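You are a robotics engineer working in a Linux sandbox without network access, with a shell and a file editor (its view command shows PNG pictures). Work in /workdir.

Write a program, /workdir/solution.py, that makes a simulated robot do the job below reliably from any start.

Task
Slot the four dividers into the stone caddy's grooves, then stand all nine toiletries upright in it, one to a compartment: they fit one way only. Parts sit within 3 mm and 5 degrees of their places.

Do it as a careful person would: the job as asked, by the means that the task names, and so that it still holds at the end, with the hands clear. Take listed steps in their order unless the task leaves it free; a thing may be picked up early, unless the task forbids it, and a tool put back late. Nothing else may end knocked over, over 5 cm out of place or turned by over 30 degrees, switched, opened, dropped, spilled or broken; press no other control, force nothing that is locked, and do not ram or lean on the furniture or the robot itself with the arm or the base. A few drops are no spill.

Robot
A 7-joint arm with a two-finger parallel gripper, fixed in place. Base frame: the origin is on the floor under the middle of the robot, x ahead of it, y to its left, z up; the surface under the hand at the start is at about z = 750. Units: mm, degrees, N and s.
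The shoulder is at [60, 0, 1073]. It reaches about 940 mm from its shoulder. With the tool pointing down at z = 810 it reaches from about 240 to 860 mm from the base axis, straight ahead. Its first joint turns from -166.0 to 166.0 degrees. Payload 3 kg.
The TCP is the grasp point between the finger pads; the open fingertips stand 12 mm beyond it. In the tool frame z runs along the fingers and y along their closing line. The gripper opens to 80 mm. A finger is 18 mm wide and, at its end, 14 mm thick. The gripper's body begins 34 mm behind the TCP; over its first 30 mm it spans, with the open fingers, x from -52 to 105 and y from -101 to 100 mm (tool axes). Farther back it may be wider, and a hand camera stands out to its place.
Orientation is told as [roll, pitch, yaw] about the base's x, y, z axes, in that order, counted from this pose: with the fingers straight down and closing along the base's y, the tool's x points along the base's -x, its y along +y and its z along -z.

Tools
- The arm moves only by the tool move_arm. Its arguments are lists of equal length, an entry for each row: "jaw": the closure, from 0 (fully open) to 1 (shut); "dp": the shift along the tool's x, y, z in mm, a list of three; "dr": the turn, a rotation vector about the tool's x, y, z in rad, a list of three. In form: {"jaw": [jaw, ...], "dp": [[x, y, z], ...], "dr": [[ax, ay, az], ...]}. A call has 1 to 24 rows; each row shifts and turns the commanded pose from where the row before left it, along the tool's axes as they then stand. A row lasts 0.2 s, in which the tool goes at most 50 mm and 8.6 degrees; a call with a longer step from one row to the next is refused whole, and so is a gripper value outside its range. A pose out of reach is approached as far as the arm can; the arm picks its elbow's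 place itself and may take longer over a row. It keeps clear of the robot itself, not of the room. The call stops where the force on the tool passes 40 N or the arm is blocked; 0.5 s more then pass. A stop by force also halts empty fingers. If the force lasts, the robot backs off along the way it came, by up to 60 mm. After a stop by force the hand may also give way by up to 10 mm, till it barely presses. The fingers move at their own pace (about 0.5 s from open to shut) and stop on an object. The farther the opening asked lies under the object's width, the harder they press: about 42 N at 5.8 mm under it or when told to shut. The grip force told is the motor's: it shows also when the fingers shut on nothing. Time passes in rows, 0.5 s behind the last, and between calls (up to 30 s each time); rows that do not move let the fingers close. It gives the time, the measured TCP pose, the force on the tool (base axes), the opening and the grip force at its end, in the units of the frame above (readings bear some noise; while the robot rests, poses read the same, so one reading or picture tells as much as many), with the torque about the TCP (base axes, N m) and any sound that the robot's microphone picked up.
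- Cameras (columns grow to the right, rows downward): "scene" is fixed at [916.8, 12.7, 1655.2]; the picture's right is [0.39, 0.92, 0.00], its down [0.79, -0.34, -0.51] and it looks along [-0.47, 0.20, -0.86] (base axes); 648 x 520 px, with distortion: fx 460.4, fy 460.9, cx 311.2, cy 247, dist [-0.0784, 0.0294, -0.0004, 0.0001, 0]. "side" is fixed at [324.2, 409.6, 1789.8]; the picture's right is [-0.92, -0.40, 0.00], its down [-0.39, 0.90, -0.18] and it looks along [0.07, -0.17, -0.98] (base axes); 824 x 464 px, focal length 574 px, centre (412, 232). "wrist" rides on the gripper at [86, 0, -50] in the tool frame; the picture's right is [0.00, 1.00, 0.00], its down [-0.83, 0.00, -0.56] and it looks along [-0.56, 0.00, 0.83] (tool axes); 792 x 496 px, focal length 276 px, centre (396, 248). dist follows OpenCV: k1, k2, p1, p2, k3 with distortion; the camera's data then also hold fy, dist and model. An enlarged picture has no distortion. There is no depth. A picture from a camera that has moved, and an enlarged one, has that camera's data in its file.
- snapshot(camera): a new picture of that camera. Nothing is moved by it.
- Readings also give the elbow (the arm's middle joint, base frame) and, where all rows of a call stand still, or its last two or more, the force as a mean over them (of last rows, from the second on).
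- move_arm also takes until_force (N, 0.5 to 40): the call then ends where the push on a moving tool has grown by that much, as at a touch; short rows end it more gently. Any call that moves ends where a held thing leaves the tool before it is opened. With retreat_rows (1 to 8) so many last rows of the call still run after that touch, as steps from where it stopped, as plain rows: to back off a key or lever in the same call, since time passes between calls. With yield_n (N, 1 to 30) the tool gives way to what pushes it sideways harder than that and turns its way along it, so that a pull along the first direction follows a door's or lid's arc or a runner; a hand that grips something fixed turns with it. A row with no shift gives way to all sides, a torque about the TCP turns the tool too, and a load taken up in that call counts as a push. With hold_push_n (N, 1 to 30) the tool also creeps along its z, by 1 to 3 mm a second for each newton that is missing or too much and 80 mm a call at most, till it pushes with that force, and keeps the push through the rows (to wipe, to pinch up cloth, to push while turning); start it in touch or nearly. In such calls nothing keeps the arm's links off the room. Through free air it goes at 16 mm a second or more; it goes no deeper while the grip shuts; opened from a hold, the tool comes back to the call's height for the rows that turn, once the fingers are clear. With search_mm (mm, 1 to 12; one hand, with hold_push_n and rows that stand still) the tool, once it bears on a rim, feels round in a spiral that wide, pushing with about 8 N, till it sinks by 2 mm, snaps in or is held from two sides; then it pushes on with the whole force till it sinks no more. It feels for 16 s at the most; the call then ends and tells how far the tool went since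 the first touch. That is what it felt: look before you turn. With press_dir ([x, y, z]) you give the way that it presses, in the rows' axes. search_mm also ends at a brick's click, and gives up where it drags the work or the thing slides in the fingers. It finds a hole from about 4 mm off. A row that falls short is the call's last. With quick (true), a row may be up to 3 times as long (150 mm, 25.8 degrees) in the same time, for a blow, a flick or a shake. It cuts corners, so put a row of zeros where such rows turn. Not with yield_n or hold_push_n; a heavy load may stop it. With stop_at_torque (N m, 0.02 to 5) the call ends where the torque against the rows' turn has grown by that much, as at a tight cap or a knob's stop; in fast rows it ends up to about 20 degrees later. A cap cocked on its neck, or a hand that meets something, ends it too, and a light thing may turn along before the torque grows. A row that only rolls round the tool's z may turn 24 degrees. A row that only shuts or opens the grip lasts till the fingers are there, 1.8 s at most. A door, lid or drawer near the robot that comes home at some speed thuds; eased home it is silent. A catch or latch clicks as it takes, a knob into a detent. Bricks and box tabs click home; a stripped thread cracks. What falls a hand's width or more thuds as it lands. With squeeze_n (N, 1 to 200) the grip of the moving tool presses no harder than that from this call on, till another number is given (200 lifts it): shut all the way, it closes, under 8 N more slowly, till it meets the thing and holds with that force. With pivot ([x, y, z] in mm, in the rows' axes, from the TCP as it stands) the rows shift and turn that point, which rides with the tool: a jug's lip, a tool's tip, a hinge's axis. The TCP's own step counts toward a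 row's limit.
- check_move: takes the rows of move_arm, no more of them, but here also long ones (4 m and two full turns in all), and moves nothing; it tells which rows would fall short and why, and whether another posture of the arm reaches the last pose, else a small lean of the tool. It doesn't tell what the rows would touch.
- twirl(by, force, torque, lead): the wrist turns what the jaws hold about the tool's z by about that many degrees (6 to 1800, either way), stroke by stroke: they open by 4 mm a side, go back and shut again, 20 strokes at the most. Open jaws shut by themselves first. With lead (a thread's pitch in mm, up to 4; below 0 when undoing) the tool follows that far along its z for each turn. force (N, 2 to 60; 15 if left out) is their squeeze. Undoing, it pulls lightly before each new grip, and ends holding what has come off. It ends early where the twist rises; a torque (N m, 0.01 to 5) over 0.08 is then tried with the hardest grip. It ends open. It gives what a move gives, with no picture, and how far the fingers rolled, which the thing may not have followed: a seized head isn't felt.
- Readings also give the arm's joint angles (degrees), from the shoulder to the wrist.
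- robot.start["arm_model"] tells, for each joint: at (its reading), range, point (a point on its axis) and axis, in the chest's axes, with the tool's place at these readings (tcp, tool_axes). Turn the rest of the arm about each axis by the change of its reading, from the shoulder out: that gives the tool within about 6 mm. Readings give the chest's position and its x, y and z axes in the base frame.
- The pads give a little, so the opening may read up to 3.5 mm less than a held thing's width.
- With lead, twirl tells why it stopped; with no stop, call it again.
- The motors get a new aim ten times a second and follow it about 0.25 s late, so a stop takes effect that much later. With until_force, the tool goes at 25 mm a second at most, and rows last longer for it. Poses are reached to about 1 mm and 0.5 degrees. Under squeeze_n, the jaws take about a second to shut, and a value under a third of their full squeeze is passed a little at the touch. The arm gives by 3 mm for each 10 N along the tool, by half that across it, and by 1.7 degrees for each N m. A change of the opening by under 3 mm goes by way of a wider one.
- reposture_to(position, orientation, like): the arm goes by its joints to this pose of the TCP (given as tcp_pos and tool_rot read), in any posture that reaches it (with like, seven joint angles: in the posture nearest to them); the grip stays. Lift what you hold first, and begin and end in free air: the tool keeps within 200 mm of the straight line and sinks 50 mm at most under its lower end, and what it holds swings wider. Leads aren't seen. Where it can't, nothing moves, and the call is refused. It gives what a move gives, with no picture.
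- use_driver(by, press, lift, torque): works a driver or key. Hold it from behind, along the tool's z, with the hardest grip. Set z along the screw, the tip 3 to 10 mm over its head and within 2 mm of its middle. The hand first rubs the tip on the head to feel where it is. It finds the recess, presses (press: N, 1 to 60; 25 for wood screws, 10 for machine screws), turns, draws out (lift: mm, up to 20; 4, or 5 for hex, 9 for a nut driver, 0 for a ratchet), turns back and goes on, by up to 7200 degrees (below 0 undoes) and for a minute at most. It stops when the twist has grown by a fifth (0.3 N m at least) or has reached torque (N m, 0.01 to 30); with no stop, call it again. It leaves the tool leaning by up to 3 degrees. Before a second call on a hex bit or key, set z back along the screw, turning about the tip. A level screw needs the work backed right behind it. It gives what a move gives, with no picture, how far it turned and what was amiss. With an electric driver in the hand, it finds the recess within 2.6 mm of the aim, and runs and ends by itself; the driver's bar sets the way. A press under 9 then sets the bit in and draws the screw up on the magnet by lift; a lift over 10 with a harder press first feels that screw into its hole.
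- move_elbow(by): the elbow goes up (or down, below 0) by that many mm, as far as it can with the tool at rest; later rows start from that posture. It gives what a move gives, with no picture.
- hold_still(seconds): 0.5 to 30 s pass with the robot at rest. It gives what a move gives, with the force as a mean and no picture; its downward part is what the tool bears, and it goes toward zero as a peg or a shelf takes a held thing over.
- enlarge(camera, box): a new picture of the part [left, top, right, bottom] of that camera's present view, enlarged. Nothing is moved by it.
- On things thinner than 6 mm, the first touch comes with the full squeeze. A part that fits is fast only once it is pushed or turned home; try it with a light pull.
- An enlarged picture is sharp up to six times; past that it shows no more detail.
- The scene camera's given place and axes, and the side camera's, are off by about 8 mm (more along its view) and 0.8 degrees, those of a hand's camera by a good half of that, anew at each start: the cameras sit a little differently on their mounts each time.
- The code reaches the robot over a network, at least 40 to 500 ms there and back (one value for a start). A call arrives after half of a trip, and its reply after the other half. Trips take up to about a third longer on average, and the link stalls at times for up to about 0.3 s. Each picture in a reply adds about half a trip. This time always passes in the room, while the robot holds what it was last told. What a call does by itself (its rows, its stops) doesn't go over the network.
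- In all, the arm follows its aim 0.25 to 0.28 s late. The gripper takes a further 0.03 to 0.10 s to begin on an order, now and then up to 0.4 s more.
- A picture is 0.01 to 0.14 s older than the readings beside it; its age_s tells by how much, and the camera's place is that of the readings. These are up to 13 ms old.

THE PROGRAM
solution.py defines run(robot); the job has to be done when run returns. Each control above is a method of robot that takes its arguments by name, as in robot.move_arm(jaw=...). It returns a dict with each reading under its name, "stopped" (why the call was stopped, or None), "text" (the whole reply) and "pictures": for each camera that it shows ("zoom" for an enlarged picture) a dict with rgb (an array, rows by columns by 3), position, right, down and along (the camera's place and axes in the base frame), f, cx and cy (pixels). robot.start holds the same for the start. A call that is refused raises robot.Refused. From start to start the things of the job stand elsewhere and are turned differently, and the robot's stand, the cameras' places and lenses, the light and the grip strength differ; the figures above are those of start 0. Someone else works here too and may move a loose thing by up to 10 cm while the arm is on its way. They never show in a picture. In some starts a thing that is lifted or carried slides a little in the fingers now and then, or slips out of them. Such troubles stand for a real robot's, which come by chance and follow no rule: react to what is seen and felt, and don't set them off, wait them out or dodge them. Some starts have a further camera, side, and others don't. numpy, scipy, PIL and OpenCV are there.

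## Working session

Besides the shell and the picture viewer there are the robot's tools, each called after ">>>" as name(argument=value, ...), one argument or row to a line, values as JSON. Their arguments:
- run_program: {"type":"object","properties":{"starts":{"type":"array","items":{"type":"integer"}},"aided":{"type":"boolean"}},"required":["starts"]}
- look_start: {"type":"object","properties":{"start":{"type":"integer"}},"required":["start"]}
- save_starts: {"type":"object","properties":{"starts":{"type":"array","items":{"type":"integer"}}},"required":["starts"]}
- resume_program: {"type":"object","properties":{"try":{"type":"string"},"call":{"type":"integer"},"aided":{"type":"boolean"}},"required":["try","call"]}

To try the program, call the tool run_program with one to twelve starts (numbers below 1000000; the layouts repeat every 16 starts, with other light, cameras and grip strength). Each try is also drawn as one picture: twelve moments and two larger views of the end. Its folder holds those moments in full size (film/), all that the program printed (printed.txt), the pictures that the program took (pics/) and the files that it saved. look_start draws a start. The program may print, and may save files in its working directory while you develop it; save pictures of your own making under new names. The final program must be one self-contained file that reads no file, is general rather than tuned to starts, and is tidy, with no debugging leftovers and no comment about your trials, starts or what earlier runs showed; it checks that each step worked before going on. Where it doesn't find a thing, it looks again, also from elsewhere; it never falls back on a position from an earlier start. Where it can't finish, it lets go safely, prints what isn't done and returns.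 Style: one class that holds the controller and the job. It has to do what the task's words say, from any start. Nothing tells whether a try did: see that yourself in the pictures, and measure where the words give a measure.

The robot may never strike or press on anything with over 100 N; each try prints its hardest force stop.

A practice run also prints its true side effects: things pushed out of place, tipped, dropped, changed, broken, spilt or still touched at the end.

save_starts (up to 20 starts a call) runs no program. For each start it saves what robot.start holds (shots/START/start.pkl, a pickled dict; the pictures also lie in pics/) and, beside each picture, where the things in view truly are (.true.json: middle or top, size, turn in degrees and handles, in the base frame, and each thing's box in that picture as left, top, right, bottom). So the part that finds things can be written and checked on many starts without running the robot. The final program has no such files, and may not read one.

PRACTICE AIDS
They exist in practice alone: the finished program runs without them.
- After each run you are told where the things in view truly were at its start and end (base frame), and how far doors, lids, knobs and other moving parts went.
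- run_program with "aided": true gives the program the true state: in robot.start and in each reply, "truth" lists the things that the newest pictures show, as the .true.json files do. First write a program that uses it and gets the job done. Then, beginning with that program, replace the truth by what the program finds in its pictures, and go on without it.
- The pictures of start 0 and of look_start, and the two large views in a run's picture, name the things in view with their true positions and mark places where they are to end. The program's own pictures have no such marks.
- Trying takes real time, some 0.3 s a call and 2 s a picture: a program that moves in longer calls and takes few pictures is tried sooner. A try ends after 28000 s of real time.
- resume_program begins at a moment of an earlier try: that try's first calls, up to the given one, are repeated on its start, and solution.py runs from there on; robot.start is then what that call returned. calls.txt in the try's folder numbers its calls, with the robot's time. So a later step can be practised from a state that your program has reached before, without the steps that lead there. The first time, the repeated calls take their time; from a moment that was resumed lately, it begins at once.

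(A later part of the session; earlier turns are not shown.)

>>> run_program(
  starts=[1,2,5,19,20,24],
  aided=true,
)

```text
start 1: the program ran to its end; ended at 1415 s after 793 calls; force stops 0; side effects: none; picture: runs/013_start1/film.png
truly, at the start (base frame, mm): long divider middle [453.0, 227.0, 774.0], turned -45.0 degrees; short divider middle [595.0, 86.0, 774.0], turned 135.0 degrees; long divider middle [624.0, 115.0, 774.0], turned 135.0 degrees; short divider middle [483.0, 257.0, 774.0], turned -45.0 degrees; cold cream jar middle [807.0, -83.0, 775.0], turned -14.0 degrees; lip balm middle [332.0, 350.0, 791.0], turned 133.0 degrees; soap carton middle [403.0, 535.0, 785.0], turned 116.0 degrees; cotton bud box middle [768.0, 96.0, 799.0], turned 168.0 degrees; nail polish middle [673.0, 124.0, 799.0], turned -3.0 degrees; scent bottle middle [511.0, 363.0, 804.0], turned -14.0 degrees; rose water bottle middle [818.0, 324.0, 762.0], turned -26.0 degrees; talc tin middle [725.0, 175.0, 816.0], turned -39.0 degrees; hair oil bottle middle [447.0, 393.0, 819.0], turned 164.0 degrees; black work board middle [605.0, 237.0, 760.0], turned -45.0 degrees; stone caddy middle [640.0, 272.0, 779.0], turned -45.0 degrees
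truly, at the end (base frame, mm): long divider middle [615.0, 247.0, 784.0], turned -45.0 degrees; short divider middle [667.0, 245.0, 784.0], turned 45.0 degrees; long divider middle [647.0, 279.0, 784.0], turned -45.0 degrees; short divider middle [622.0, 290.0, 784.0], turned 45.0 degrees; cold cream jar middle [672.0, 294.0, 794.0], turned 13.0 degrees; lip balm middle [644.0, 195.0, 801.0], turned 99.0 degrees; soap carton middle [707.0, 258.0, 804.0], turned -45.0 degrees; cotton bud box middle [632.0, 334.0, 809.0], turned 135.0 degrees; nail polish middle [671.0, 223.0, 809.0], turned 134.0 degrees; scent bottle middle [569.0, 272.0, 814.0], turned -45.0 degrees; rose water bottle middle [609.0, 232.0, 820.0], turned 135.0 degrees; talc tin middle [635.0, 258.0, 826.0], turned -44.0 degrees; hair oil bottle middle [594.0, 299.0, 829.0], turned 152.0 degrees; stone caddy middle [640.0, 272.0, 779.0], turned -45.0 degrees; black work board middle [605.0, 237.0, 760.0], turned -45.0 degrees; cutlery drawer middle [574.0, 341.0, 638.0], slid to 0.0 (shut 0.0, open 310.0)
truly, parts that move: cutlery drawer slides from 0 (shut) to 310 (open) mm: 0 at the start, 0 to 0 on the way, 0 at the end; right wardrobe door turns from 0 (shut) to 86 (open) degrees: 0 at the start, 0 to 0 on the way, 0 at the end
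Setback: the talc tin slipped out of the fingers.
Setback: the nail polish slipped out of the fingers.
Setback: the fingers didn't close on the rose water bottle.
Done: four dividers and nine toiletries are in the caddy.
calls 793 pics 108 sim 1414.2 real 1851 cpu 59

start 2: the program ran to its end; ended at 1448 s after 886 calls; force stops 0; side effects: none; picture: runs/013_start2/film.png
truly, at the start (base frame, mm): long divider middle [210.0, 531.0, 774.0], turned 0.0 degrees; short divider middle [410.0, 531.0, 774.0], turned 180.0 degrees; long divider middle [410.0, 573.0, 774.0], turned -180.0 degrees; short divider middle [210.0, 573.0, 774.0], turned 0.0 degrees; cold cream jar middle [563.0, 528.0, 784.0], turned 64.0 degrees; lip balm middle [101.0, 582.0, 791.0], turned -79.0 degrees; soap carton middle [444.0, 650.0, 794.0], turned -148.0 degrees; cotton bud box middle [552.0, 715.0, 799.0], turned -158.0 degrees; nail polish middle [532.0, 612.0, 799.0], turned -126.0 degrees; scent bottle middle [75.0, 680.0, 804.0], turned 131.0 degrees; rose water bottle middle [202.0, 823.0, 801.0], turned -16.0 degrees; talc tin middle [151.0, 700.0, 816.0], turned 132.0 degrees; hair oil bottle middle [86.0, 509.0, 819.0], turned -153.0 degrees; right wardrobe door middle [-390.0, 744.0, 1231.0], turned to 0.0 degrees (shut 0.0, open 86.0)
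truly, at the end (base frame, mm): long divider middle [310.0, 704.0, 784.0], turned 0.0 degrees; short divider middle [349.0, 695.0, 784.0], turned 90.0 degrees; long divider middle [310.0, 660.0, 784.0], turned 0.0 degrees; short divider middle [285.0, 695.0, 784.0], turned 90.0 degrees; cold cream jar middle [317.0, 734.0, 794.0], turned 96.0 degrees; lip balm middle [367.0, 644.0, 801.0], turned -100.0 degrees; soap carton middle [367.0, 733.0, 804.0], turned 180.0 degrees; cotton bud box middle [259.0, 733.0, 809.0], turned -180.0 degrees; nail polish middle [367.0, 682.0, 809.0], turned 180.0 degrees; scent bottle middle [259.0, 645.0, 814.0], turned 180.0 degrees; rose water bottle middle [316.0, 644.0, 820.0], turned 0.0 degrees; talc tin middle [316.0, 682.0, 826.0], turned -180.0 degrees; hair oil bottle middle [259.0, 682.0, 829.0], turned -173.0 degrees; stone caddy middle [310.0, 695.0, 779.0], turned 0.0 degrees; black work board middle [310.0, 645.0, 760.0], turned 0.0 degrees; kettle lid middle [253.0, 1041.0, 925.0], turned 77.0 degrees
truly, parts that move: right wardrobe door turns from 0 (shut) to 86 (open) degrees: 0 at the start, 0 to 0 on the way, 0 at the end
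Setback: the fingers didn't close on the cold cream jar.
Setback: the lip balm slipped out of the fingers.
Setback: the scent bottle slipped out of the fingers.
Done: four dividers and nine toiletries are in the caddy.
calls 886 pics 126 sim 1448.2 real 1948 cpu 55

start 5: the program ran to its end; ended at 1486 s after 903 calls; force stops 1, the hardest at 52 N; side effects: none; picture: runs/013_start5/film.png
truly, at the start (base frame, mm): long divider middle [489.0, 192.0, 774.0], turned -45.0 degrees; short divider middle [630.0, 50.0, 774.0], turned 135.0 degrees; long divider middle [660.0, 80.0, 774.0], turned 135.0 degrees; short divider middle [518.0, 221.0, 774.0], turned -45.0 degrees; cold cream jar middle [916.0, -62.0, 775.0], turned 4.0 degrees; lip balm middle [319.0, 351.0, 762.0], turned 43.0 degrees; soap carton middle [537.0, 311.0, 794.0], turned 35.0 degrees; cotton bud box middle [812.0, 69.0, 799.0], turned -23.0 degrees; nail polish middle [872.0, 105.0, 799.0], turned 10.0 degrees; scent bottle middle [429.0, 468.0, 795.0], turned -51.0 degrees; rose water bottle middle [892.0, 209.0, 801.0], turned 68.0 degrees; talc tin middle [614.0, 363.0, 816.0], turned -61.0 degrees; hair oil bottle middle [504.0, 449.0, 819.0], turned -31.0 degrees; stone caddy middle [675.0, 237.0, 779.0], turned -45.0 degrees; black work board middle [640.0, 202.0, 760.0], turned -45.0 degrees; face cloth middle [623.0, 684.0, 764.0], its own corners [[561.0, 555.0, 773.0], [498.0, 621.0, 773.0], [684.0, 806.0, 770.0], [746.0, 738.0, 767.0]], 36% lying open
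truly, at the end (base frame, mm): long divider middle [651.0, 212.0, 784.0], turned -45.0 degrees; short divider middle [703.0, 209.0, 784.0], turned 45.0 degrees; long divider middle [682.0, 243.0, 784.0], turned -45.0 degrees; short divider middle [658.0, 254.0, 784.0], turned 45.0 degrees; cold cream jar middle [707.0, 259.0, 794.0], turned -20.0 degrees; lip balm middle [678.0, 160.0, 801.0], turned 96.0 degrees; soap carton middle [743.0, 223.0, 804.0], turned -45.0 degrees; cotton bud box middle [667.0, 299.0, 809.0], turned -45.0 degrees; nail polish middle [706.0, 187.0, 809.0], turned -43.0 degrees; scent bottle middle [603.0, 237.0, 814.0], turned -45.0 degrees; rose water bottle middle [643.0, 195.0, 820.0], turned 134.0 degrees; talc tin middle [671.0, 223.0, 826.0], turned -45.0 degrees; hair oil bottle middle [630.0, 264.0, 829.0], turned -4.0 degrees; stone caddy middle [675.0, 237.0, 779.0], turned -45.0 degrees; black work board middle [640.0, 201.0, 760.0], turned -45.0 degrees; kettle lid middle [880.0, 522.0, 925.0], turned 32.0 degrees
truly, parts that move: kettle switch turns from 0 (shut) to 14 (open) degrees: 0 at the start, 0 to 0 on the way, 0 at the end
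Setback: the cold cream jar slipped out of the fingers.
Setback: the arm didn't get there (None).
Setback: the arm didn't get there (stopped in row 2: the force on the tool passed its limit at 52 N (the readi
Setback: the hair oil bottle doesn't go into its place.
Done: four dividers and nine toiletries are in the caddy.
calls 903 pics 128 sim 1486.3 real 2055 cpu 57

start 19: the program ran to its end; ended at 1010 s after 614 calls; force stops 0; side effects: none; picture: runs/013_start19/film.png
truly, at the start (base frame, mm): long divider middle [418.0, 263.0, 774.0], turned -45.0 degrees; short divider middle [559.0, 121.0, 774.0], turned 135.0 degrees; long divider middle [589.0, 151.0, 774.0], turned 135.0 degrees; short divider middle [447.0, 292.0, 774.0], turned -45.0 degrees; cold cream jar middle [703.0, 195.0, 784.0], turned 180.0 degrees; lip balm middle [456.0, 408.0, 791.0], turned 3.0 degrees; soap carton middle [445.0, 490.0, 794.0], turned -107.0 degrees; cotton bud box middle [823.0, 50.0, 790.0], turned 93.0 degrees; nail polish middle [786.0, 154.0, 799.0], turned 166.0 degrees; scent bottle middle [286.0, 453.0, 795.0], turned -130.0 degrees; rose water bottle middle [777.0, 256.0, 810.0], turned 28.0 degrees; talc tin middle [320.0, 545.0, 807.0], turned -15.0 degrees; hair oil bottle middle [386.0, 578.0, 810.0], turned -43.0 degrees; black work board middle [569.0, 272.0, 760.0], turned -45.0 degrees; stone caddy middle [604.0, 308.0, 779.0], turned -45.0 degrees
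truly, at the end (base frame, mm): long divider middle [580.0, 283.0, 784.0], turned -45.0 degrees; short divider middle [632.0, 280.0, 784.0], turned 45.0 degrees; long divider middle [611.0, 314.0, 784.0], turned -45.0 degrees; short divider middle [587.0, 325.0, 784.0], turned 45.0 degrees; cold cream jar middle [637.0, 330.0, 794.0], turned -169.0 degrees; lip balm middle [609.0, 232.0, 801.0], turned -24.0 degrees; soap carton middle [672.0, 295.0, 804.0], turned -45.0 degrees; cotton bud box middle [596.0, 371.0, 809.0], turned 135.0 degrees; nail polish middle [635.0, 258.0, 809.0], turned 134.0 degrees; scent bottle middle [533.0, 307.0, 814.0], turned 135.0 degrees; rose water bottle middle [574.0, 267.0, 820.0], turned -45.0 degrees; talc tin middle [601.0, 293.0, 826.0], turned -44.0 degrees; hair oil bottle middle [560.0, 334.0, 829.0], turned -78.0 degrees; stone caddy middle [604.0, 308.0, 779.0], turned -45.0 degrees; black work board middle [569.0, 272.0, 760.0], turned -45.0 degrees; cutlery drawer middle [539.0, 377.0, 638.0], slid to 0.0 (shut 0.0, open 310.0)
truly, parts that move: cutlery drawer slides from 0 (shut) to 310 (open) mm: 0 at the start, 0 to 0 on the way, 0 at the end; sundries drawer slides from 0 (shut) to 310 (open) mm: 0 at the start, 0 to 0 on the way, 0 at the end
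Setback: the rose water bottle slipped out of the fingers.
Done: four dividers and nine toiletries are in the caddy.
calls 614 pics 75 sim 1009.8 real 1249 cpu 30

start 20: the program ran to its end; ended at 1383 s after 673 calls; force stops 0; side effects: none; picture: runs/013_start20/film.png
truly, at the start (base frame, mm): long divider middle [489.0, 192.0, 774.0], turned -45.0 degrees; short divider middle [630.0, 50.0, 774.0], turned 135.0 degrees; long divider middle [660.0, 80.0, 774.0], turned 135.0 degrees; short divider middle [518.0, 221.0, 774.0], turned -45.0 degrees; cold cream jar middle [753.0, 103.0, 784.0], turned -45.0 degrees; lip balm middle [579.0, 390.0, 791.0], turned 116.0 degrees; soap carton middle [379.0, 288.0, 794.0], turned 133.0 degrees; cotton bud box middle [817.0, 156.0, 799.0], turned 56.0 degrees; nail polish middle [858.0, -60.0, 790.0], turned -23.0 degrees; scent bottle middle [458.0, 515.0, 795.0], turned 145.0 degrees; rose water bottle middle [764.0, 380.0, 801.0], turned 137.0 degrees; talc tin middle [432.0, 402.0, 816.0], turned -110.0 degrees; hair oil bottle middle [508.0, 433.0, 819.0], turned -4.0 degrees
truly, at the end (base frame, mm): long divider middle [651.0, 213.0, 784.0], turned -45.0 degrees; short divider middle [630.0, 50.0, 774.0], turned 135.0 degrees; long divider middle [681.0, 244.0, 784.0], turned -45.0 degrees; short divider middle [518.0, 221.0, 774.0], turned -45.0 degrees; cold cream jar middle [753.0, 103.0, 784.0], turned -45.0 degrees; lip balm middle [579.0, 390.0, 791.0], turned 116.0 degrees; soap carton middle [379.0, 289.0, 794.0], turned 133.0 degrees; cotton bud box middle [817.0, 156.0, 799.0], turned 56.0 degrees; nail polish middle [858.0, -60.0, 790.0], turned -23.0 degrees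; scent bottle middle [458.0, 515.0, 795.0], turned 145.0 degrees; rose water bottle middle [764.0, 380.0, 801.0], turned 137.0 degrees; talc tin middle [432.0, 402.0, 816.0], turned -110.0 degrees; hair oil bottle middle [508.0, 434.0, 819.0], turned -4.0 degrees; black work board middle [640.0, 202.0, 760.0], turned -45.0 degrees; stone caddy middle [675.0, 237.0, 779.0], turned -45.0 degrees
truly, parts that move: cutlery drawer slides from 0 (shut) to 310 (open) mm: 0 at the start, 0 to 0 on the way, 0 at the end
vider.
Setback: the fingers didn't close on the short divider.
Setback: the fingers didn't close on the short divider.
Setback: the fingers didn't close on the short divider.
Setback: the fingers didn't close on the short divider.
Setback: the fingers didn't close on the short divider.
Setback: the fingers didn't close on the short divider.
Not in the caddy: short divider, short divider, cold cream jar, lip balm, soap carton, cotton bud box, nail po
calls 673 pics 140 sim 1382.5 real 1341 cpu 86

start 24: the program ran to its end; ended at 1866 s after 867 calls; force stops 0; side effects: none; picture: runs/013_start24/film.png
truly, at the start (base frame, mm): long divider middle [160.0, 481.0, 774.0], turned 0.0 degrees; short divider middle [360.0, 481.0, 774.0], turned 180.0 degrees; long divider middle [360.0, 523.0, 774.0], turned 180.0 degrees; short divider middle [160.0, 523.0, 774.0], turned 0.0 degrees; cold cream jar middle [425.0, 572.0, 784.0], turned -155.0 degrees; lip balm middle [-86.0, 478.0, 782.0], turned 77.0 degrees; soap carton middle [19.0, 608.0, 794.0], turned -99.0 degrees; cotton bud box middle [527.0, 649.0, 799.0], turned -164.0 degrees; nail polish middle [430.0, 645.0, 799.0], turned -85.0 degrees; scent bottle middle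 [2.0, 532.0, 804.0], turned -56.0 degrees; rose water bottle middle [412.0, 802.0, 762.0], turned 160.0 degrees; talc tin middle [90.0, 662.0, 816.0], turned -177.0 degrees; hair oil bottle middle [32.0, 459.0, 819.0], turned 81.0 degrees; stone caddy middle [260.0, 645.0, 779.0], turned 0.0 degrees; black work board middle [260.0, 595.0, 760.0], turned 0.0 degrees
truly, at the end (base frame, mm): long divider middle [260.0, 610.0, 784.0], turned 0.0 degrees; short divider middle [299.0, 645.0, 784.0], turned 90.0 degrees; long divider middle [260.0, 654.0, 784.0], turned 0.0 degrees; short divider middle [235.0, 645.0, 784.0], turned 90.0 degrees; cold cream jar middle [267.0, 683.0, 794.0], turned -132.0 degrees; lip balm middle [317.0, 594.0, 801.0], turned -1.0 degrees; soap carton middle [317.0, 683.0, 804.0], turned -180.0 degrees; cotton bud box middle [210.0, 683.0, 809.0], turned -180.0 degrees; nail polish middle [317.0, 632.0, 809.0], turned 2.0 degrees; scent bottle middle [210.0, 593.0, 814.0], turned 0.0 degrees; rose water bottle middle [267.0, 594.0, 820.0], turned 0.0 degrees; talc tin middle [267.0, 633.0, 826.0], turned -180.0 degrees; hair oil bottle middle [209.0, 632.0, 829.0], turned 64.0 degrees; stone caddy middle [260.0, 645.0, 779.0], turned 0.0 degrees; black work board middle [260.0, 595.0, 760.0], turned 0.0 degrees; kettle lid middle [203.0, 991.0, 925.0], turned 77.0 degrees
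Setback: the lip balm slipped out of the fingers.
Setback: the talc tin slipped out of the fingers.
Done: four dividers and nine toiletries are in the caddy.
calls 867 pics 139 sim 1865.4 real 2441 cpu 119
```

```bash
cd /workdir; head -12 /tmp/ps.log; cut -c1-210 runs/013_start20/out.txt | head -70
```

```text
01:50:05
%CPU %MEM     ELAPSED CMD
 0.5  0.0       05:16 [kworker/0:0-events]
 0.3  0.3    06:49:58 /process_api --firecracker-init --addr 0.0.0.0:2024 --max-ws-buffer-size 32768 --block-local-conne
 0.1  0.0       05:06 [kdamond.0]
01:50:25
%CPU %MEM     ELAPSED CMD
 0.4  0.0       05:36 [kworker/0:0-mm_percpu_wq]
 0.3  0.3    06:50:18 /process_api --firecracker-init --addr 0.0.0.0:2024 --max-ws-buffer-size 32768 --block-local-conne
 0.1  0.0       05:26 [kdamond.0]
cfg {}
     caddy support 0.98
     caddy support 0.78
     caddy support 0.98
     caddy support 0.97
     caddy support 0.96
     caddy support 0.96
     caddy support 0.96
     caddy support 0.96
#14 p7 t33 calib 7 0.16 [1.1 7.  9.9] [675.  237.1 758. ] -44.94
#28 p14 t61 survey F:hair=0.69 F:talc=0.75 F:rose=0.61 F:scen=0.56 F:nail=0.72 F:cott=0.86 F:soap=0.91 F:lip =0.60 F:cold=0.89
      long divider [ 100.2 -122.3    0.1] tilt 0.7 yaw 180.0 ERR [-0.3 -0.1 -0.9] ttilt 0 True
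      long divider [ -99.9 -164.3   -0.2] tilt 0.5 yaw 0.1 ERR [-0.7 -0.5 -1.2] ttilt 0 True
      short divider [-337.4 -200.6    6.6] tilt 176.9 yaw 0.7 ERR [-223.6  112.5   -9.5] ttilt 180 True
      short divider [-100.  -122.2    0. ] tilt 0.5 yaw 0.0 ERR [ 0.   0.4 -1. ] ttilt 180 True
      cold cream jar [149.8 -39.6   0.3] tilt 0.5 yaw 43.9 ERR [-0.1  0.3 -0.7] ttilt 0 True
      lip balm [-176.2   40.8    0.7] tilt 1.1 yaw 44.5 ERR [-0.4  0.1 -0.4] ttilt 0 True
      soap carton [-246.7 -173.1    0.9] tilt 0.6 yaw 178.4 ERR [-0.6  0.7 -0.2] ttilt 0 True
      cotton bud box [157.6  43.5  -0.1] tilt 0.3 yaw 101.4 ERR [ 0.2  0.5 -1.1] ttilt 0 True
      nail polish [339.1 -79.9  -9.8] tilt 0.5 yaw -159.5 ERR [ 0.3  0.9 -1.8] ttilt 0 True
      scent bottle [-351.2   43.8   -8.4] tilt 1.0 yaw -168.3 ERR [-0.8  0.4 -0.5] ttilt 0 True
      rose water bottle [-39.2 164.7  -8.7] tilt 0.2 yaw -177.3 ERR [-0.5  1.2 -0.7] ttilt 0 True
      talc tin [-289.7  -54.9    1.3] tilt 0.6 yaw 115.4 ERR [-0.6  0.4  0.3] ttilt 0 True
      hair oil bottle [-256.9   20.5    0.8] tilt 0.1 yaw 45.2 ERR [-0.5  0.2 -0.2] ttilt 0 True
#28 p14 t61 MOVE long divider to [-0.  9. 10.] up 1.0 cost 2.6 tilt 10/10 w 4/16 tcp [ 7. -0. 26.] cpu 0
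#30 p15 t66   refit long divider 0.72 [  99.8 -122.     0. ] tilt 0.0 yaw 180.0 ERR [-0.6  0.3 -1. ] ttilt 0
#40 p16 t83   grip 0.79 d [-1.1 -0.2 -1.2] [-0.   0.4 -0. ] seen [ 0.  -0.1 -0.3] [-0.  -0.4  0. ] w 3.5 F [-0.9 -0.6  0.1]  -179.7 ERR [-0.3  0.6 -1. ] ttilt 0
#44 p17 t93   hold 0.75 local [-0.1 -0.1  0.4] [-0.   0.1  0. ]  0.3 ERR [-0.5  0.3 -1.5] ttilt 0
#74 p17 t137   lower True steps 28 off [1.9 0.1 0.3] F [-1.4 -1.3  6.8] maxlat 2.6 maxT 0.19 HOPS [((29.9), [0.1, -0.3, 2.2], [0.13, 0.14, 0.0]), ((28.9), [0.9, -1.0, 2.5], [0.1, 0.09, -0.06])]
#78 p18 t143   refit long divider 0.93 [ 0.  9. 10.] tilt 0.0 yaw 0.3 ERR [ 0.4 -0.5 -1. ] ttilt 0
#78 p18 t143 MOVE long divider to [  0. -35.  10.] up 1.0 cost 5.4 tilt 0/0 w 4/16 tcp [ 0. -0. 26.] cpu 0
#80 p19 t146   refit long divider 0.61 [-100.1 -164.     0. ] tilt 0.0 yaw -0.0 ERR [-0.7 -0.2 -1. ] ttilt 0
#90 p20 t163   grip 0.47 d [-0.8 -0.2 -0.9] [-0.  -0.3 -0. ] seen [-0.  -0.  -0.4] [-0.   0.2  0. ] w 3.2 F [0.1 0.1 0. ]  0.2 ERR [-0.   0.8 -1. ] ttilt 0
#93 p21 t170   hold 0.66 local [0.  0.  0.8] [ 0.  -0.6 -0. ] SLID [0.  0.  0.8] [ 0.  -0.6 -0. ]  0.1 ERR [-0.7  0.8 -1.2] ttilt 0
#118 p21 t206   lower True steps 23 off [1.5 0.2 0.9] F [-0.2  0.5  1.5] maxlat 2.3 maxT 0.21 HOPS [((28.5), [1.1, -1.0, 3.0], [0.14, 0.12, -0.01])]
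#122 p22 t212   refit long divider 0.89 [  0.  -34.7  10. ] tilt 0.0 yaw 0.0 ERR [-0.5 -0.4 -1. ] ttilt 0
#122 p22 t212 MOVE short divider to [-172.5  167.5   21. ] up -1.0 cost 74.9 tilt 3/2 w 4/16 tcp [-7.  0.  4.] cpu 1
#125 p23 t218   refit short divider 0.71 [-356.3 -201.4    6.3] tilt 175.7 yaw 0.0 ERR [-237.4  125.2   -9.7] ttilt 180
#125 p23 t218 MOVE short divider to [-172.5  167.5   21. ] up -1.0 cost 77.8 tilt 20/18 w 4/16 tcp [7. 0. 4.] cpu 1
#129 p24 t228   refit short divider 0.85 [-356.4 -201.8    6.4] tilt 174.8 yaw 0.0 ERR [-237.8  125.    -9.6] ttilt 180
Setback: the fingers didn't close on the short divider.
#149 p27 t266 survey shor=0.35 shor=0.42 cold=0.88 lip =0.62 soap=0.90 cott=0.88 nail=0.70 scen=0.54 rose=0.62 talc=0.74 hair=0.66
#149 p27 t266 MOVE short divider to [-172.5  167.5   21. ] up -1.0 cost 74.5 tilt 0/0 w 4/16 tcp [0. 0. 4.] cpu 1
#151 p28 t273   refit short divider 0.66 [-379.7 -201.     6. ] tilt 180.0 yaw 0.5 ERR [-253.7  142.   -10. ] ttilt 180
#151 p28 t273 MOVE short divider to [-172.5  167.5   21. ] up -1.0 cost 75.8 tilt 0/0 w 4/16 tcp [14. -0.  4.] cpu 1
#153 p29 t276   refit short divider 0.39 [-379.6 -200.7    6. ] tilt 180.0 yaw 0.1 ERR [-253.4  142.2  -10. ] ttilt 180
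Setback: the fingers didn't close on the short divider.
#172 p32 t313 survey shor=0.54 shor=0.46 cold=0.88 lip =0.61 soap=0.89 cott=0.89 nail=0.73 scen=0.53 rose=0.62 talc=0.75 hair=0.68
#172 p32 t313 MOVE short divider to [-172.5  167.5   21. ] up -1.0 cost 75.8 tilt 0/0 w 4/16 tcp [14.  0.  4.] cpu 1
#174 p33 t320   refit short divider 0.63 [-386.9 -200.9    6. ] tilt 180.0 yaw 0.5 ERR [-258.7  147.2  -10. ] ttilt 180
#174 p33 t320 MOVE short divider to [-172.5  167.5   21. ] up -1.0 cost 77.8 tilt 10/10 w 4/16 tcp [-35.  -0.   4.] cpu 1
#177 p34 t328   refit short divider 0.56 [-372.6 -200.9    6. ] tilt 180.0 yaw -0.1 ERR [-248.6  137.1  -10. ] ttilt 180
#177 p34 t328 MOVE short divider to [-172.5  167.5   21. ] up -1.0 cost 75.3 tilt 0/0 w 4/16 tcp [7. 0. 4.] cpu 1
#180 p35 t336   refit short divider 0.37 [-372.9 -200.6    6. ] tilt 180.0 yaw 0.1 ERR [-248.6  137.5  -10. ] ttilt 180
Setback: the fingers didn't close on the short divider.
#199 p38 t372 survey shor=0.47 shor=0.48 cold=0.88 lip =0.64 soap=0.88 cott=0.88 nail=0.72 scen=0.56 rose=0.62 talc=0.76 hair=0.66
#199 p38 t372 MOVE short divider to [-172.5  167.5   21. ] up -1.0 cost 77.6 tilt 0/0 w 4/16 tcp [14.  0.  4.] cpu 1
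#201 p39 t379   refit short divider 0.46 [-388.3 -200.7    6. ] tilt 180.0 yaw 0.1 ERR [-259.6  148.4  -10. ] ttilt 180
#201 p39 t379 MOVE short divider to [-172.5  167.5   21. ] up -1.0 cost 77.8 tilt 0/0 w 4/16 tcp [-35.  -0.   4.] cpu 1
#204 p40 t388   refit short divider 0.53 [-388.3 -200.9    6. ] tilt 180.0 yaw 0.0 ERR [-259.8  148.2  -10. ] ttilt 180
Setback: the fingers didn't close on the short divider.
#223 p43 t424 survey shor=0.52 shor=0.47 cold=0.88 lip =0.61 soap=0.90 cott=0.89 nail=0.70 scen=0.55 rose=0.65 talc=0.74 hair=0.67
#223 p43 t424 MOVE short divider to [-172.5  167.5   21. ] up -1.0 cost 77.8 tilt 10/10 w 4/16 tcp [-35.   0.   4.] cpu 1
#225 p44 t431   refit short divider 0.49 [-371.3 -200.4    6. ] tilt 180.0 yaw -0.1 ERR [-247.4  136.5  -10. ] ttilt 180
#225 p44 t431 MOVE short divider to [-172.5  167.5   21. ] up -1.0 cost 75.3 tilt 0/0 w 4/16 tcp [ 7. -0.  4.] cpu 1
#228 p45 t439   refit short divider 0.57 [-387.8 -200.6    6. ] tilt 180.0 yaw 0.2 ERR [-259.2  148.   -10. ] ttilt 180
#228 p45 t439 MOVE short divider to [-172.5  167.5   21. ] up -1.0 cost 77.8 tilt 10/10 w 4/16 tcp [-35.   0.   4.] cpu 1
#231 p46 t447   refit short divider 0.51 [-372.3 -200.7    6. ] tilt 180.0 yaw 0.1 ERR [-248.3  137.1  -10. ] ttilt 180
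#231 p46 t447 MOVE short divider to [-172.5  167.5   21. ] up -1.0 cost 75.3 tilt 0/0 w 4/16 tcp [ 7. -0.  4.] cpu 1
#234 p47 t455   refit short divider 0.34 [-372.3 -200.6    6. ] tilt 180.0 yaw 0.0 ERR [-248.2  137.1  -10. ] ttilt 180
```

```bash
cd /workdir; grep -n -B6 -A12 "Setback" runs/013_start5/out.txt | cut -c1-260
```

```text
52-#228 p33 t379   lower True steps 25 off [-0.4 -0.5  0.4] F [-0.6 -1.3  7.4] maxlat 2.6 maxT 0.26 HOPS [((28.8), [-1.4, -2.0, 4.3], [0.17, -0.2, -0.03])]
53-#232 p34 t386   refit short divider 0.78 [-24.7   0.1  10. ] tilt 0.0 yaw 90.1 ERR [-0.3  0.4 -1. ] ttilt 180
54-#232 p34 t386 MOVE cold cream jar to [ 7. 38. 10.] up 1.0 cost 12.4 tilt 30/28 w 51/63 tcp [-0.  0. 48.] cpu 0
55-#235 p35 t393   refit cold cream jar 0.92 [381.  -40.6  -9. ] tilt 0.0 yaw 46.9 ERR [-0.7  0.3 -1. ] ttilt 0
56-#245 p36 t409   grip 0.70 d [ 0.4  0.  -0. ] [-0.  0. -0.] seen [ 0.5  0.1 -0.1] [ 0.  -0.3  0. ] w 50.0 F [ 0.1 -0.3  0.3]  46.6 ERR [-0.4  0.4 -0.7] ttilt 0
57-   #247 STOP stopped in row 8: the held thing left the tool F [-0.1, 1.2, 0.8] w 0.0
58:Setback: the cold cream jar slipped out of the fingers.
59-#265 p43 t450   closely cold cream jar True guess [334.8 -14.4  -8.7] tilt 1.4 yaw 48.4 ERR [ 0.6 -0.4 -0.7] ttilt 0 -> [333.9 -14.3  -8.9] tilt 0.0 yaw 57.2 ERR [ 0.6  0.2 -0.9] ttilt 0 False
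60-#265 p43 t450   seek cold cream jar [333.9 -14.3  -8.9] tilt 0.0 yaw 57.2 ERR [ 0.6  0.2 -0.9] ttilt 0 cpu 3
61-#265 p43 t450 survey lip =0.80 soap=0.77 cott=0.88 nail=0.66 scen=0.58 rose=0.57 talc=0.81 hair=0.61 F:cold=0.74
62-      cold cream jar [333.9 -14.3  -8.9] tilt 0.0 yaw 57.2 ERR [ 0.6  0.2 -0.9] ttilt 0 False
63-#278 p49 t476 label cold cream jar True [333.9 -14.3  -8.9] tilt 0.0 yaw 57.2 ERR [ 0.6  0.2 -0.9] ttilt 0
64-#278 p49 t476 MOVE cold cream jar to [ 7. 38. 10.] up 1.0 cost 11.7 tilt 20/20 w 51/63 tcp [-0.  0. 48.] cpu 0
65-#280 p50 t481   refit cold cream jar 0.92 [333.7 -14.5  -9. ] tilt 0.0 yaw 57.3 ERR [ 0.4  0.3 -1. ] ttilt 0
66-#290 p51 t497   grip 0.86 d [ 0.2  0.  -0.2] [0.  0.1 0. ] seen [ 0.5  0.1 -0.3] [ 0.  -0.1  0. ] w 50.4 F [0.1 0.1 0.3]  57.2 ERR [ 0.3  0.4 -0.5] ttilt 0
67-#294 p52 t505   hold 0.81 local [-0. -0. -0.] [-0.   0.2  0. ]  45.1 ERR [ 0.6  0.3 -0. ] ttilt 0
68-#316 p52 t538   lower True steps 20 off [ 0.  -0.2  0.5] F [ 0.  -0.5  2.6] maxlat 0.8 maxT 0.06  
69-#320 p53 t543   refit cold cream jar 0.80 [ 6.8 38.   9.9] tilt 0.0 yaw 45.9 ERR [-0.2 -0.2 -1. ] ttilt 0
70-#320 p53 t543 MOVE lip balm to [-222.3  202.9    3.5] up 0.0 cost 78.0 tilt 0/0 w 25/37 tcp [-0.  4. 54.] cpu 1
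71-#323 p54 t551   refit lip balm 0.71 [-333.  -171.7    3.5] tilt 90.0 yaw -91.8 ERR [-0.6  0.5 -0.5] ttilt 90
72-#333 p55 t568   grip 0.54 d [-1.2 -0.2 -0.1] [0.  0.1 0.1] seen [-0.6 -0.1  0.5] [ 0.  -0.5  0.2] w 23.7 F [-0.  -0.   0.3]  -91.6 ERR [ 0.6 -0.7 -0.6] ttilt 90
73-#337 p56 t577   hold 0.01 0.27 0.03 0.27 local [-0.5 -0.  -0.2] [ 0.   0.8 -0.2]  45.2 ERR [ 0.2 16.6 34.6] ttilt 10
74-   #339 STOP stopped in row 11: touch F [0.0, -0.8, 0.8] w 23.4
75-#339 p56 t584   lower False
76:Setback: the arm didn't get there (None).
77-#341 p57 t585   hold 0.01 0.24 0.12 0.22 local [ 1.4  0.3 -1. ] [-0.  -0.6 -0.2]  45.2 ERR [ 1.5 19.5 33.7] ttilt 5
78-   #342 STOP stopped in row 2: the force on the tool passed its limit at 52 N (the readings are from after the stop) F [-0.6, -0.2, 3.4] w 23.7
79:Setback: the arm didn't get there (stopped in row 2: the force on the tool passed its limit at 52 N (the readings are from after the stop); the commanded pose is now the measured one).
80-   #343 STOP stopped in row 2: touch F [-0.9, 0.0, 1.8] w 23.7
81-#347 p58 t593   refit lip balm 0.01 [-201.3  190.    57.1] tilt 89.8 yaw 43.3 ERR [ 4.6 20.5 33.1] ttilt 0
82-#355 p62 t610   closely lip balm True guess [-200.9  189.3   57.7] tilt 91.1 yaw 45.3 ERR [ 4.4 19.8 33.7] ttilt 0 -> [-189.7  171.9   -9.1] tilt 0.0 yaw -124.2 ERR [-0.1 -0.5 -1. ] ttilt 0 True
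83-#375 p72 t658   closely hair oil bottle True guess [-275.2   86.9   17.5] tilt 90.6 yaw -175.4 ERR [-11.6 -12.9  -1.5] ttilt 90 -> [-275.9  103.8   18.3] tilt 90.3 yaw -175.9 ERR [-0.2 -0.4 -0.6] ttilt 90 True
84-#375 p72 t658   seek hair oil bottle [-275.9  103.8   18.3] tilt 90.3 yaw -175.9 ERR [-0.2 -0.4 -0.6] ttilt 90 cpu 7
85-#375 p72 t658 survey lip =0.75 soap=0.78 cott=0.88 nail=0.71 scen=0.59 rose=0.56 talc=0.85 hair=0.01 F:hair=0.22 lip =0.78 soap=0.81 cott=0.89 nail=0.76 scen=0.64 rose=0.61 talc=0.80 F:hair=0.21 F:hair=0.21
86-#375 p72 t658 MOVE lip balm to [ 57. -51.  10.] up 1.0 cost 0.3 tilt 0/0 w 25/37 tcp [-0.  0. 52.] cpu 0
87-#377 p73 t665   refit lip balm 0.64 [-189.7  172.1   -9. ] tilt 0.0 yaw -124.2 ERR [ 0.1 -0.3 -1. ] ttilt 0
88-#387 p74 t681   grip 0.71 d [-0.1  0.   0.3] [-0.  -0.2  0. ] seen [-1.1 -0.   0.1] [-0.   2.4  0. ] w 24.2 F [0.  0.  0.4]  -124.0 ERR [ 0.4  0.3 -1. ] ttilt 0
89-#390 p75 t688   hold 0.79 local [ 0.1  0.  -0. ] [ 0.   0.2 -0. ]  -149.9 ERR [ 1.  -0.  -1.2] ttilt 0
90-#413 p75 t722   lower True steps 21 off [-0.3  0.  -0. ] F [ 0.9 -0.9  4. ] maxlat 1.3 maxT 0.06  
91-#417 p76 t728   refit lip balm 0.21 [ 56.1 -51.6   9.9] tilt 0.0 yaw -145.2 ERR [ 0.2  0.7 -1.1] ttilt 0
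--
141-#739 p113 t1238   refit hair oil bottle 0.86 [-215.4    4.6   -0. ] tilt 0.0 yaw 166.3 ERR [-0.8  0.7 -1. ] ttilt 0
142-#749 p114 t1252   grip 0.76 d [-0.   0.2 -0.5] [-0.1  0.  -0. ] seen [-0.2  0.  -0.3] [-0.   0.2 -0. ] w 19.3 F [0.2 0.1 0. ]  166.3 ERR [ 0.1  0.4 -1. ] ttilt 0
143-#752 p115 t1258   hold 0.29 0.40 0.42 0.38 local [-0.7 -0.4  0.8] [ 0.2  0.6 -0. ] SLID [-0.7 -0.4  0.8] [ 0.2  0.6 -0. ]  149.9 ERR [0.  0.1 9.5] ttilt 1
144-#791 p115 t1316   lower False steps 37 off [-1.5  2.7 10.9] F [2.3 1.9 1.5] maxlat 3.0 maxT 0.30 HOPS [((10.9), [-0.2, -0.8, 2.9], [-0.06, -0.03, 0.0]), ((10.8), [-2.1, -1.2, 9.6], [-0.03, 0.2, 0.03])]
145-#794 p116 t1320   hold 0.27 0.35 0.30 0.35 local [1.  0.1 0.7] [-0.  -0.4  0. ] SLID [1.  0.1 0.7] [-0.  -0.4  0. ]  150.0 ERR [-0.3 -0.4 10. ] ttilt 1
146-#833 p116 t1379   lower False steps 37 off [ 5.9  1.  11. ] F [ 0.7 -0.8  1.4] maxlat 1.9 maxT 0.19 HOPS [((11.3), [-0.0, -0.1, 4.2], [-0.09, 0.05, -0.03]), ((11.6), [-1.3, -0.1, 6.2], [-0.1, 0.11, 0.01]), ((11.3), [-0.0, 0.1, 3.2], [0.01, 0.01, -0.04]), (
147:Setback: the hair oil bottle doesn't go into its place.
148-#835 p117 t1382   hold 0.25 0.46 0.38 0.45 local [-0.6 -0.1  1.4] [ 0.1 -0.   0. ]  150.0 ERR [-0.2  1.6 10.6] ttilt 0
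149-#837 p118 t1386   hold 0.30 0.66 0.65 0.63 local [-2.4 -0.2  4.2] [ 0.1  2.1 -0. ] SLID [-2.4 -0.2  4.2] [ 0.1  2.1 -0. ]  165.0 ERR [-0.9  0.3  6.7] ttilt 0
150-#839 p119 t1389   hold 0.30 0.84 0.83 0.30 local [-2.3 -0.2  2.2] [ 0.1  2.2 -0. ] SLID [ 0.3  0.  11.3] [ 0.1 -0.7 -0. ]  164.9 ERR [-0.5  0.9 -1.1] ttilt 3
151-#842 p120 t1392   hold 0.40 0.77 0.74 0.43 local [-2.3 -0.3  4.4] [ 0.1  2.  -0. ] SLID [ 0.2  0.  11.3] [ 0.1 -0.7 -0. ]  165.0 ERR [-0.4  0.6 -0.9] ttilt 0
152-#851 p120 t1405   lower True steps 7 off [ 0.1 -0.   0.4] F [ 0.3 -0.2  3. ] maxlat 0.4 maxT 0.05  
153-#861 p124 t1422 survey hair=0.65
154-#861 p124 t1422 MOVE hair oil bottle to [-50. -13.  10.] up 1.0 cost 0.4 tilt 0/0 w 20/32 tcp [ -0.  -0. 113.] cpu 0
155-#863 p125 t1427   refit hair oil bottle 0.67 [-214.3    4.7    0. ] tilt 0.0 yaw 166.7 ERR [ 1.1 -0.  -1. ] ttilt 0
156-#873 p126 t1440   grip 0.61 d [-0.6  0.2 -0.1] [-0.   0.1 -0. ] seen [ 0.7  0.1 -0.8] [ 0.  -0.3 -0. ] w 19.5 F [-0.   0.   0.1]  166.7 ERR [ 1.2  0.1 -1. ] ttilt 0
157-#876 p127 t1446   hold 0.38 0.26 0.37 0.23 local [ 0.1  0.  -0. ] [-0. -0.  0.]  150.1 ERR [ 0.2 -0.6 -0.8] ttilt 0
158-#899 p127 t1481   lower True steps 21 off [-0.1 -0.3 -0.3] F [-0.6 -0.5  4.1] maxlat 0.8 maxT 0.08  
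159-#903 p128 t1486   refit hair oil bottle 0.41 [-50.3 -12.4  10.1] tilt 0.0 yaw 150.7 ERR [ 0.8 -0.3 -0.9] ttilt 0
```

```bash
cd /workdir; tail -n +25 runs/013_start1/out.txt | cut -c1-230 | grep -v "long divider\|short divider" | awk '/Setback|STOP|SOUND|SLID|HOPS|closely|seek|survey|label|MOVE|False/' ; echo; echo =====2;  tail -n +25 runs/013_start2/out.txt | cut -c1-230 | awk '/Setback|STOP|SOUND|SLID|HOPS|closely|seek|survey|label|MOVE|False/'
```

```text
#34 p17 t72 MOVE talc tin to [-376. -108.   -9.] up 1.0 cost 4.4 tilt 0/0 w 37/49 tcp [ 0. -0. 86.] cpu 1
   #52 STOP stopped in row 11: the held thing left the tool F [0.4, -1.1, 0.7] w 0.0
Setback: the talc tin slipped out of the fingers.
#70 p27 t155   closely talc tin True guess [-378.4 -107.4   -8.7] tilt 0.6 yaw 44.4 ERR [-0.  1. -1.] ttilt 0 -> [-377.  -107.7   -9. ] tilt 0.0 yaw 44.9 ERR [ 0.3  0.2 -1.3] ttilt 0 True
#70 p27 t155   seek talc tin [-377.  -107.7   -9. ] tilt 0.0 yaw 44.9 ERR [ 0.3  0.2 -1.3] ttilt 0 cpu 5
#70 p27 t155 survey long=0.38 long=0.52 shor=0.41 shor=0.39 cold=0.55 lip =0.67 soap=0.95 cott=0.81 nail=0.79 scen=0.60 rose=0.36 hair=0.89 F:talc=0.68
#86 p30 t189   hold 0.80 local [-0.  -0.   0.7] [-0.  -0.6  0. ] SLID [-0.  -0.   0.7] [-0.  -0.6  0. ]  0.2 ERR [-0.7  0.1 -2. ] ttilt 0
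#128 p34 t256   hold 0.72 local [-0.1 -0.   0.9] [-0.  -0.7  0.1] SLID [-0.1 -0.   0.9] [-0.  -0.7  0.1]  -0.1 ERR [ 0.2  0.4 -1.7] ttilt 0
#154 p35 t295 MOVE nail polish to [-242.5   57.5    0. ] up 1.0 cost 5.4 tilt 0/0 w 15/27 tcp [ 0.  0. 68.] cpu 1
Setback: the nail polish slipped out of the fingers.
#186 p44 t363   closely nail polish True guess [-232.6  125.7    8. ] tilt 102.2 yaw 93.7 ERR [ 0.5  0.9 -0.3] ttilt 102 -> [-232.6  125.     7.1] tilt 102.4 yaw 84.0 ERR [ 0.1  0.5 -1.2] ttilt 102 True
#186 p44 t363   seek nail polish [-232.6  125.     7.1] tilt 102.4 yaw 84.0 ERR [ 0.1  0.5 -1.2] ttilt 102 cpu 8
#186 p44 t363 survey shor=0.41 shor=0.38 cold=0.63 lip =0.61 soap=0.94 cott=0.83 scen=0.58 rose=0.39 talc=0.65 hair=0.89 F:nail=0.43
#201 p47 t394   hold 0.70 local [-0.6  0.   1.5] [ 0.   1.  -0.1] SLID [-0.6  0.   1.5] [ 0.   1.  -0.1]  90.2 ERR [ 0.5  0.1 -2.6] ttilt 180
#271 p52 t507 MOVE cold cream jar to [ 7. 38. 10.] up 1.0 cost 1.5 tilt 0/0 w 51/63 tcp [-0.  0. 48.] cpu 0
#313 p56 t578 MOVE lip balm to [ 57. -51.  10.] up 1.0 cost 0.0 tilt 0/0 w 25/37 tcp [ 0.  0. 52.] cpu 0
#355 p60 t646 MOVE soap carton to [57. 38. 10.] up 1.0 cost 1.9 tilt 0/0 w 29/41 tcp [ 0.  0. 68.] cpu 0
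#399 p64 t719 MOVE cotton bud box to [-50.  38.  10.] up 1.0 cost 0.2 tilt 0/0 w 51/63 tcp [ 0.  0. 68.] cpu 0
#441 p68 t788 MOVE nail polish to [-386.2  -22.2    5.5] up 0.0 cost 74.2 tilt 10/2 w 37/49 tcp [ 2.5 -0.  28. ] cpu 1
#470 p72 t840 MOVE nail polish to [-322.5   73.5   -9. ] up 1.0 cost 22.1 tilt 45/45 w 15/27 tcp [ 8. -0. 61.] cpu 0
#487 p75 t875   hold 0.72 local [-0.1  0.2 -0.2] [-0.   1.2  0. ] SLID [-0.1  0.2 -0.2] [-0.   1.2  0. ]  14.9 ERR [ 0.  -0.5 -1.5] ttilt 0
#500 p76 t897 MOVE nail polish to [ 57. -13.  10.] up 1.0 cost 0.1 tilt 0/0 w 15/27 tcp [ 0. -0. 68.] cpu 0
#543 p80 t970 MOVE scent bottle to [-50. -51.  10.] up 1.0 cost 0.1 tilt 0/0 w 18/30 tcp [ 0.  0. 78.] cpu 0
#584 p84 t1034 MOVE rose water bottle to [188.3  48.5  12.5] up 0.0 cost 81.3 tilt 10/10 w 57/69 tcp [-0.   5.5 32. ] cpu 1
Setback: the fingers didn't close on the rose water bottle.
#605 p88 t1075 survey rose=0.02 talc=0.68 hair=0.92 F:rose=0.36
#605 p88 t1075 MOVE rose water bottle to [188.3 -15.5  12.5] up 0.0 cost 100.0 tilt 38/39 w 57/69 tcp [-0.  10.5 25. ] cpu 0
#635 p92 t1141 MOVE rose water bottle to [-330.9   33.1   -9. ] up 1.0 cost 21.6 tilt 45/45 w 57/69 tcp [ 0.   5.5 53. ] cpu 0
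#666 p96 t1207 MOVE rose water bottle to [  7. -51.  10.] up 1.0 cost 0.6 tilt 0/0 w 20/32 tcp [-0.  0. 95.] cpu 0
#709 p100 t1280 MOVE talc tin to [  7. -13.  10.] up 1.0 cost 1.5 tilt 0/0 w 26/38 tcp [ -0.  -0. 112.] cpu 0
#752 p104 t1350 MOVE hair oil bottle to [-50. -13.  10.] up 1.0 cost 0.4 tilt 0/0 w 20/32 tcp [  0.   0. 113.] cpu 0

=====2
#28 p14 t58 MOVE long divider to [  0. -35.  10.] up 1.0 cost 20.2 tilt 30/31 w 4/16 tcp [ 0. -0. 30.] cpu 0
#69 p17 t127   lower True steps 23 off [-0.8 -0.1  1. ] F [ 1.  -2.1  3.2] maxlat 2.3 maxT 0.14 HOPS [((26.5), [-1.7, -1.0, 2.7], [-0.01, -0.14, 0.0])]
#73 p18 t133 MOVE long divider to [ 0.  9. 10.] up 1.0 cost 3.3 tilt 0/0 w 4/16 tcp [-7.  0. 26.] cpu 0
#116 p22 t201 MOVE soap carton to [-356.7 -104.7   -9. ] up 1.0 cost 2.5 tilt 0/0 w 51/63 tcp [-0.  0. 58.] cpu 1
#145 p26 t250 MOVE short divider to [39. -0. 10.] up 1.0 cost 1.3 tilt 0/0 w 4/16 tcp [-14.  -0.  26.] cpu 0
#160 p29 t277   hold 0.43 local [-0.4  0.   0.9] [ 0.   0.3 -0.1] SLID [-0.4  0.   0.9] [ 0.   0.3 -0.1]  89.9 ERR [ 0.   0.6 -1.8] ttilt 180
#187 p30 t314 MOVE talc tin to [-368.   36.   -9.] up 1.0 cost 7.1 tilt 0/0 w 57/69 tcp [ 0.  0. 86.] cpu 1
#215 p34 t360 MOVE short divider to [-25.   0.  10.] up 1.0 cost 1.3 tilt 1/0 w 4/16 tcp [-14.   0.  26.] cpu 0
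#230 p37 t387   hold 0.49 0.33 0.37 0.32 local [ 0.5 -0.   2.1] [-0.  -3.1  0. ] SLID [ 0.5 -0.   2.1] [-0.  -3.1  0. ]  90.3 ERR [0.3 0.7 0.2] ttilt 176
#255 p38 t422 MOVE cold cream jar to [ 7. 38. 10.] up 1.0 cost 1.6 tilt 1/0 w 51/63 tcp [-0. -0. 48.] cpu 1
Setback: the fingers didn't close on the cold cream jar.
#276 p42 t459 survey cold=0.05 lip =0.65 soap=0.87 cott=0.90 nail=0.71 scen=0.59 rose=0.58 talc=0.61 hair=0.65 F:cold=0.84
#276 p42 t459 MOVE cold cream jar to [ 7. 38. 10.] up 1.0 cost 1.6 tilt 1/0 w 51/63 tcp [ 0. -0. 48.] cpu 1
#317 p46 t523 MOVE lip balm to [ 57. -51.  10.] up 1.0 cost 0.8 tilt 10/10 w 25/37 tcp [ 0. -0. 52.] cpu 0
   #331 STOP stopped in row 7: the held thing left the tool F [0.2, 0.2, -0.6] w 0.0
Setback: the lip balm slipped out of the fingers.
#349 p55 t583   closely lip balm True guess [-186.7 -106.5   -0. ] tilt 0.9 yaw -40.4 ERR [-0.1 -0.7 -1. ] ttilt 0 -> [-186.1 -105.8    0.1] tilt 0.0 yaw -29.2 ERR [ 0.1  0.1 -0.9] ttilt 0 True
#349 p55 t583   seek lip balm [-186.1 -105.8    0.1] tilt 0.0 yaw -29.2 ERR [ 0.1  0.1 -0.9] ttilt 0 cpu 3
#349 p55 t583 survey soap=0.91 cott=0.90 nail=0.77 scen=0.59 rose=0.61 talc=0.60 hair=0.66 F:lip =0.56
#349 p55 t583 MOVE lip balm to [ 57. -51.  10.] up 1.0 cost 0.0 tilt 0/0 w 25/37 tcp [-0.  0. 52.] cpu 0
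#391 p59 t646 MOVE soap carton to [57. 38. 10.] up 1.0 cost 1.5 tilt 10/10 w 51/63 tcp [-0. -0. 58.] cpu 0
#434 p63 t716 MOVE cotton bud box to [-50.  38.  10.] up 1.0 cost 16.4 tilt 30/30 w 51/63 tcp [ 0. -0. 78.] cpu 0
#476 p67 t779 MOVE nail polish to [ 57. -13.  10.] up 1.0 cost 0.2 tilt 0/0 w 15/27 tcp [-0. -0. 68.] cpu 0
#518 p71 t841 MOVE scent bottle to [-50. -51.  10.] up 1.0 cost 0.2 tilt 0/0 w 18/30 tcp [ 0. -0. 78.] cpu 0
#575 p79 t928   closely scent bottle False guess [-50. -51.  10.] tilt 0.0 yaw 180.0 ERR [59.   0.3  8. ] ttilt 45 -> None True
#589 p86 t960   closely scent bottle True guess [-111.2  -43.2   38.1] tilt 152.1 yaw -3.7 ERR [-2.2  7.9 -8.9] ttilt 45 -> [-109.6  -50.9   46. ] tilt 45.2 yaw 179.9 ERR [-0.6  0.3 -1.1] ttilt 45 True
#589 p86 t960   seek scent bottle [-109.6  -50.9   46. ] tilt 45.2 yaw 179.9 ERR [-0.6  0.3 -1.1] ttilt 45 cpu 7
#589 p86 t960 survey rose=0.61 talc=0.60 hair=0.65 F:scen=0.18
#589 p86 t960 MOVE scent bottle to [-337.1 -109.1   -9. ] up 1.0 cost 6.7 tilt 20/25 w 18/30 tcp [ 5.7  0.  81.6] cpu 0
#617 p90 t1004 MOVE scent bottle to [-50. -51.  10.] up 1.0 cost 0.3 tilt 0/0 w 18/30 tcp [-0.  0. 78.] cpu 0
#632 p93 t1029   hold 0.00 0.41 0.26 0.26 local [ 0.8 -0.3  0. ] [ 0.   1.4 -0. ] SLID [-2.9  0.2 14.3] [ -0.4 -42.4  -0.3]  -171.9 ERR [-0.8  1.   3.1] ttilt 35
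#637 p95 t1040   hold 0.00 0.30 0.20 0.20 local [-0.7 -0.2 -0.5] [ 0.   0.1 -0. ] SLID [12.2 -0.2 -8.4] [ -0.2 -39.   -0.1]  156.7 ERR [  8.3 -13.5  24.6] ttilt 34
   #638 STOP stopped in row 8: the held thing left the tool F [-0.6, 0.0, -0.4] w 0.1
Setback: the scent bottle slipped out of the fingers.
#656 p102 t1077   closely scent bottle True guess [-329.7  -75.4    3.7] tilt 89.3 yaw 13.0 ERR [-0.6  0.2 -0.3] ttilt 90 -> [-329.5  -74.8    3.6] tilt 90.0 yaw 12.5 ERR [-0.4  0.8 -0.5] ttilt 90 True
#656 p102 t1077   seek scent bottle [-329.5  -74.8    3.6] tilt 90.0 yaw 12.5 ERR [-0.4  0.8 -0.5] ttilt 90 cpu 6
#656 p102 t1077 survey rose=0.58 talc=0.61 hair=0.67 F:scen=0.51
#656 p102 t1077 MOVE scent bottle to [-271.2  -98.5   12.5] up 0.0 cost 74.6 tilt 0/0 w 18/30 tcp [-0.  4. 76.] cpu 1
#684 p106 t1128 MOVE scent bottle to [-257.1  -61.1    0. ] up 1.0 cost 19.9 tilt 53/37 w 43/55 tcp [-0.  10.5 38. ] cpu 1
#702 p109 t1166   hold 0.78 local [-0.6 -0.   0.2] [-0.   0.8  0. ] SLID [-0.6 -0.   0.2] [-0.   0.8  0. ]  -60.4 ERR [-0.6 -0.5 -0.9] ttilt 0
#715 p110 t1186 MOVE scent bottle to [-50. -51.  10.] up 1.0 cost 0.3 tilt 0/0 w 18/30 tcp [-0. -0. 78.] cpu 0
#758 p114 t1252 MOVE rose water bottle to [  7. -51.  10.] up 1.0 cost 3.7 tilt 20/20 w 20/32 tcp [ 0.  0. 95.] cpu 0
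#774 p117 t1279   hold 0.25 0.17 0.15 0.13 local [ 1.5  0.  -0.4] [-0.1 -0.5 -0. ] SLID [ 1.5  0.  -0.4] [-0.1 -0.5 -0. ]  -180.0 ERR [-0.2  0.9 -0.7] ttilt 0
#800 p118 t1316 MOVE talc tin to [  7. -13.  10.] up 1.0 cost 1.7 tilt 0/0 w 26/38 tcp [  0.   0. 112.] cpu 0
#844 p122 t1386 MOVE hair oil bottle to [-50. -13.  10.] up 1.0 cost 0.4 tilt 0/0 w 20/32 tcp [  0.   0. 113.] cpu 0
#859 p125 t1409   hold 0.54 local [ 1.2  0.1 -0.4] [ 0.  -0.5 -0. ] SLID [ 1.2  0.1 -0.4] [ 0.  -0.5 -0. ]  -14.9 ERR [ 1.4  0.  -1.2] ttilt 0
```

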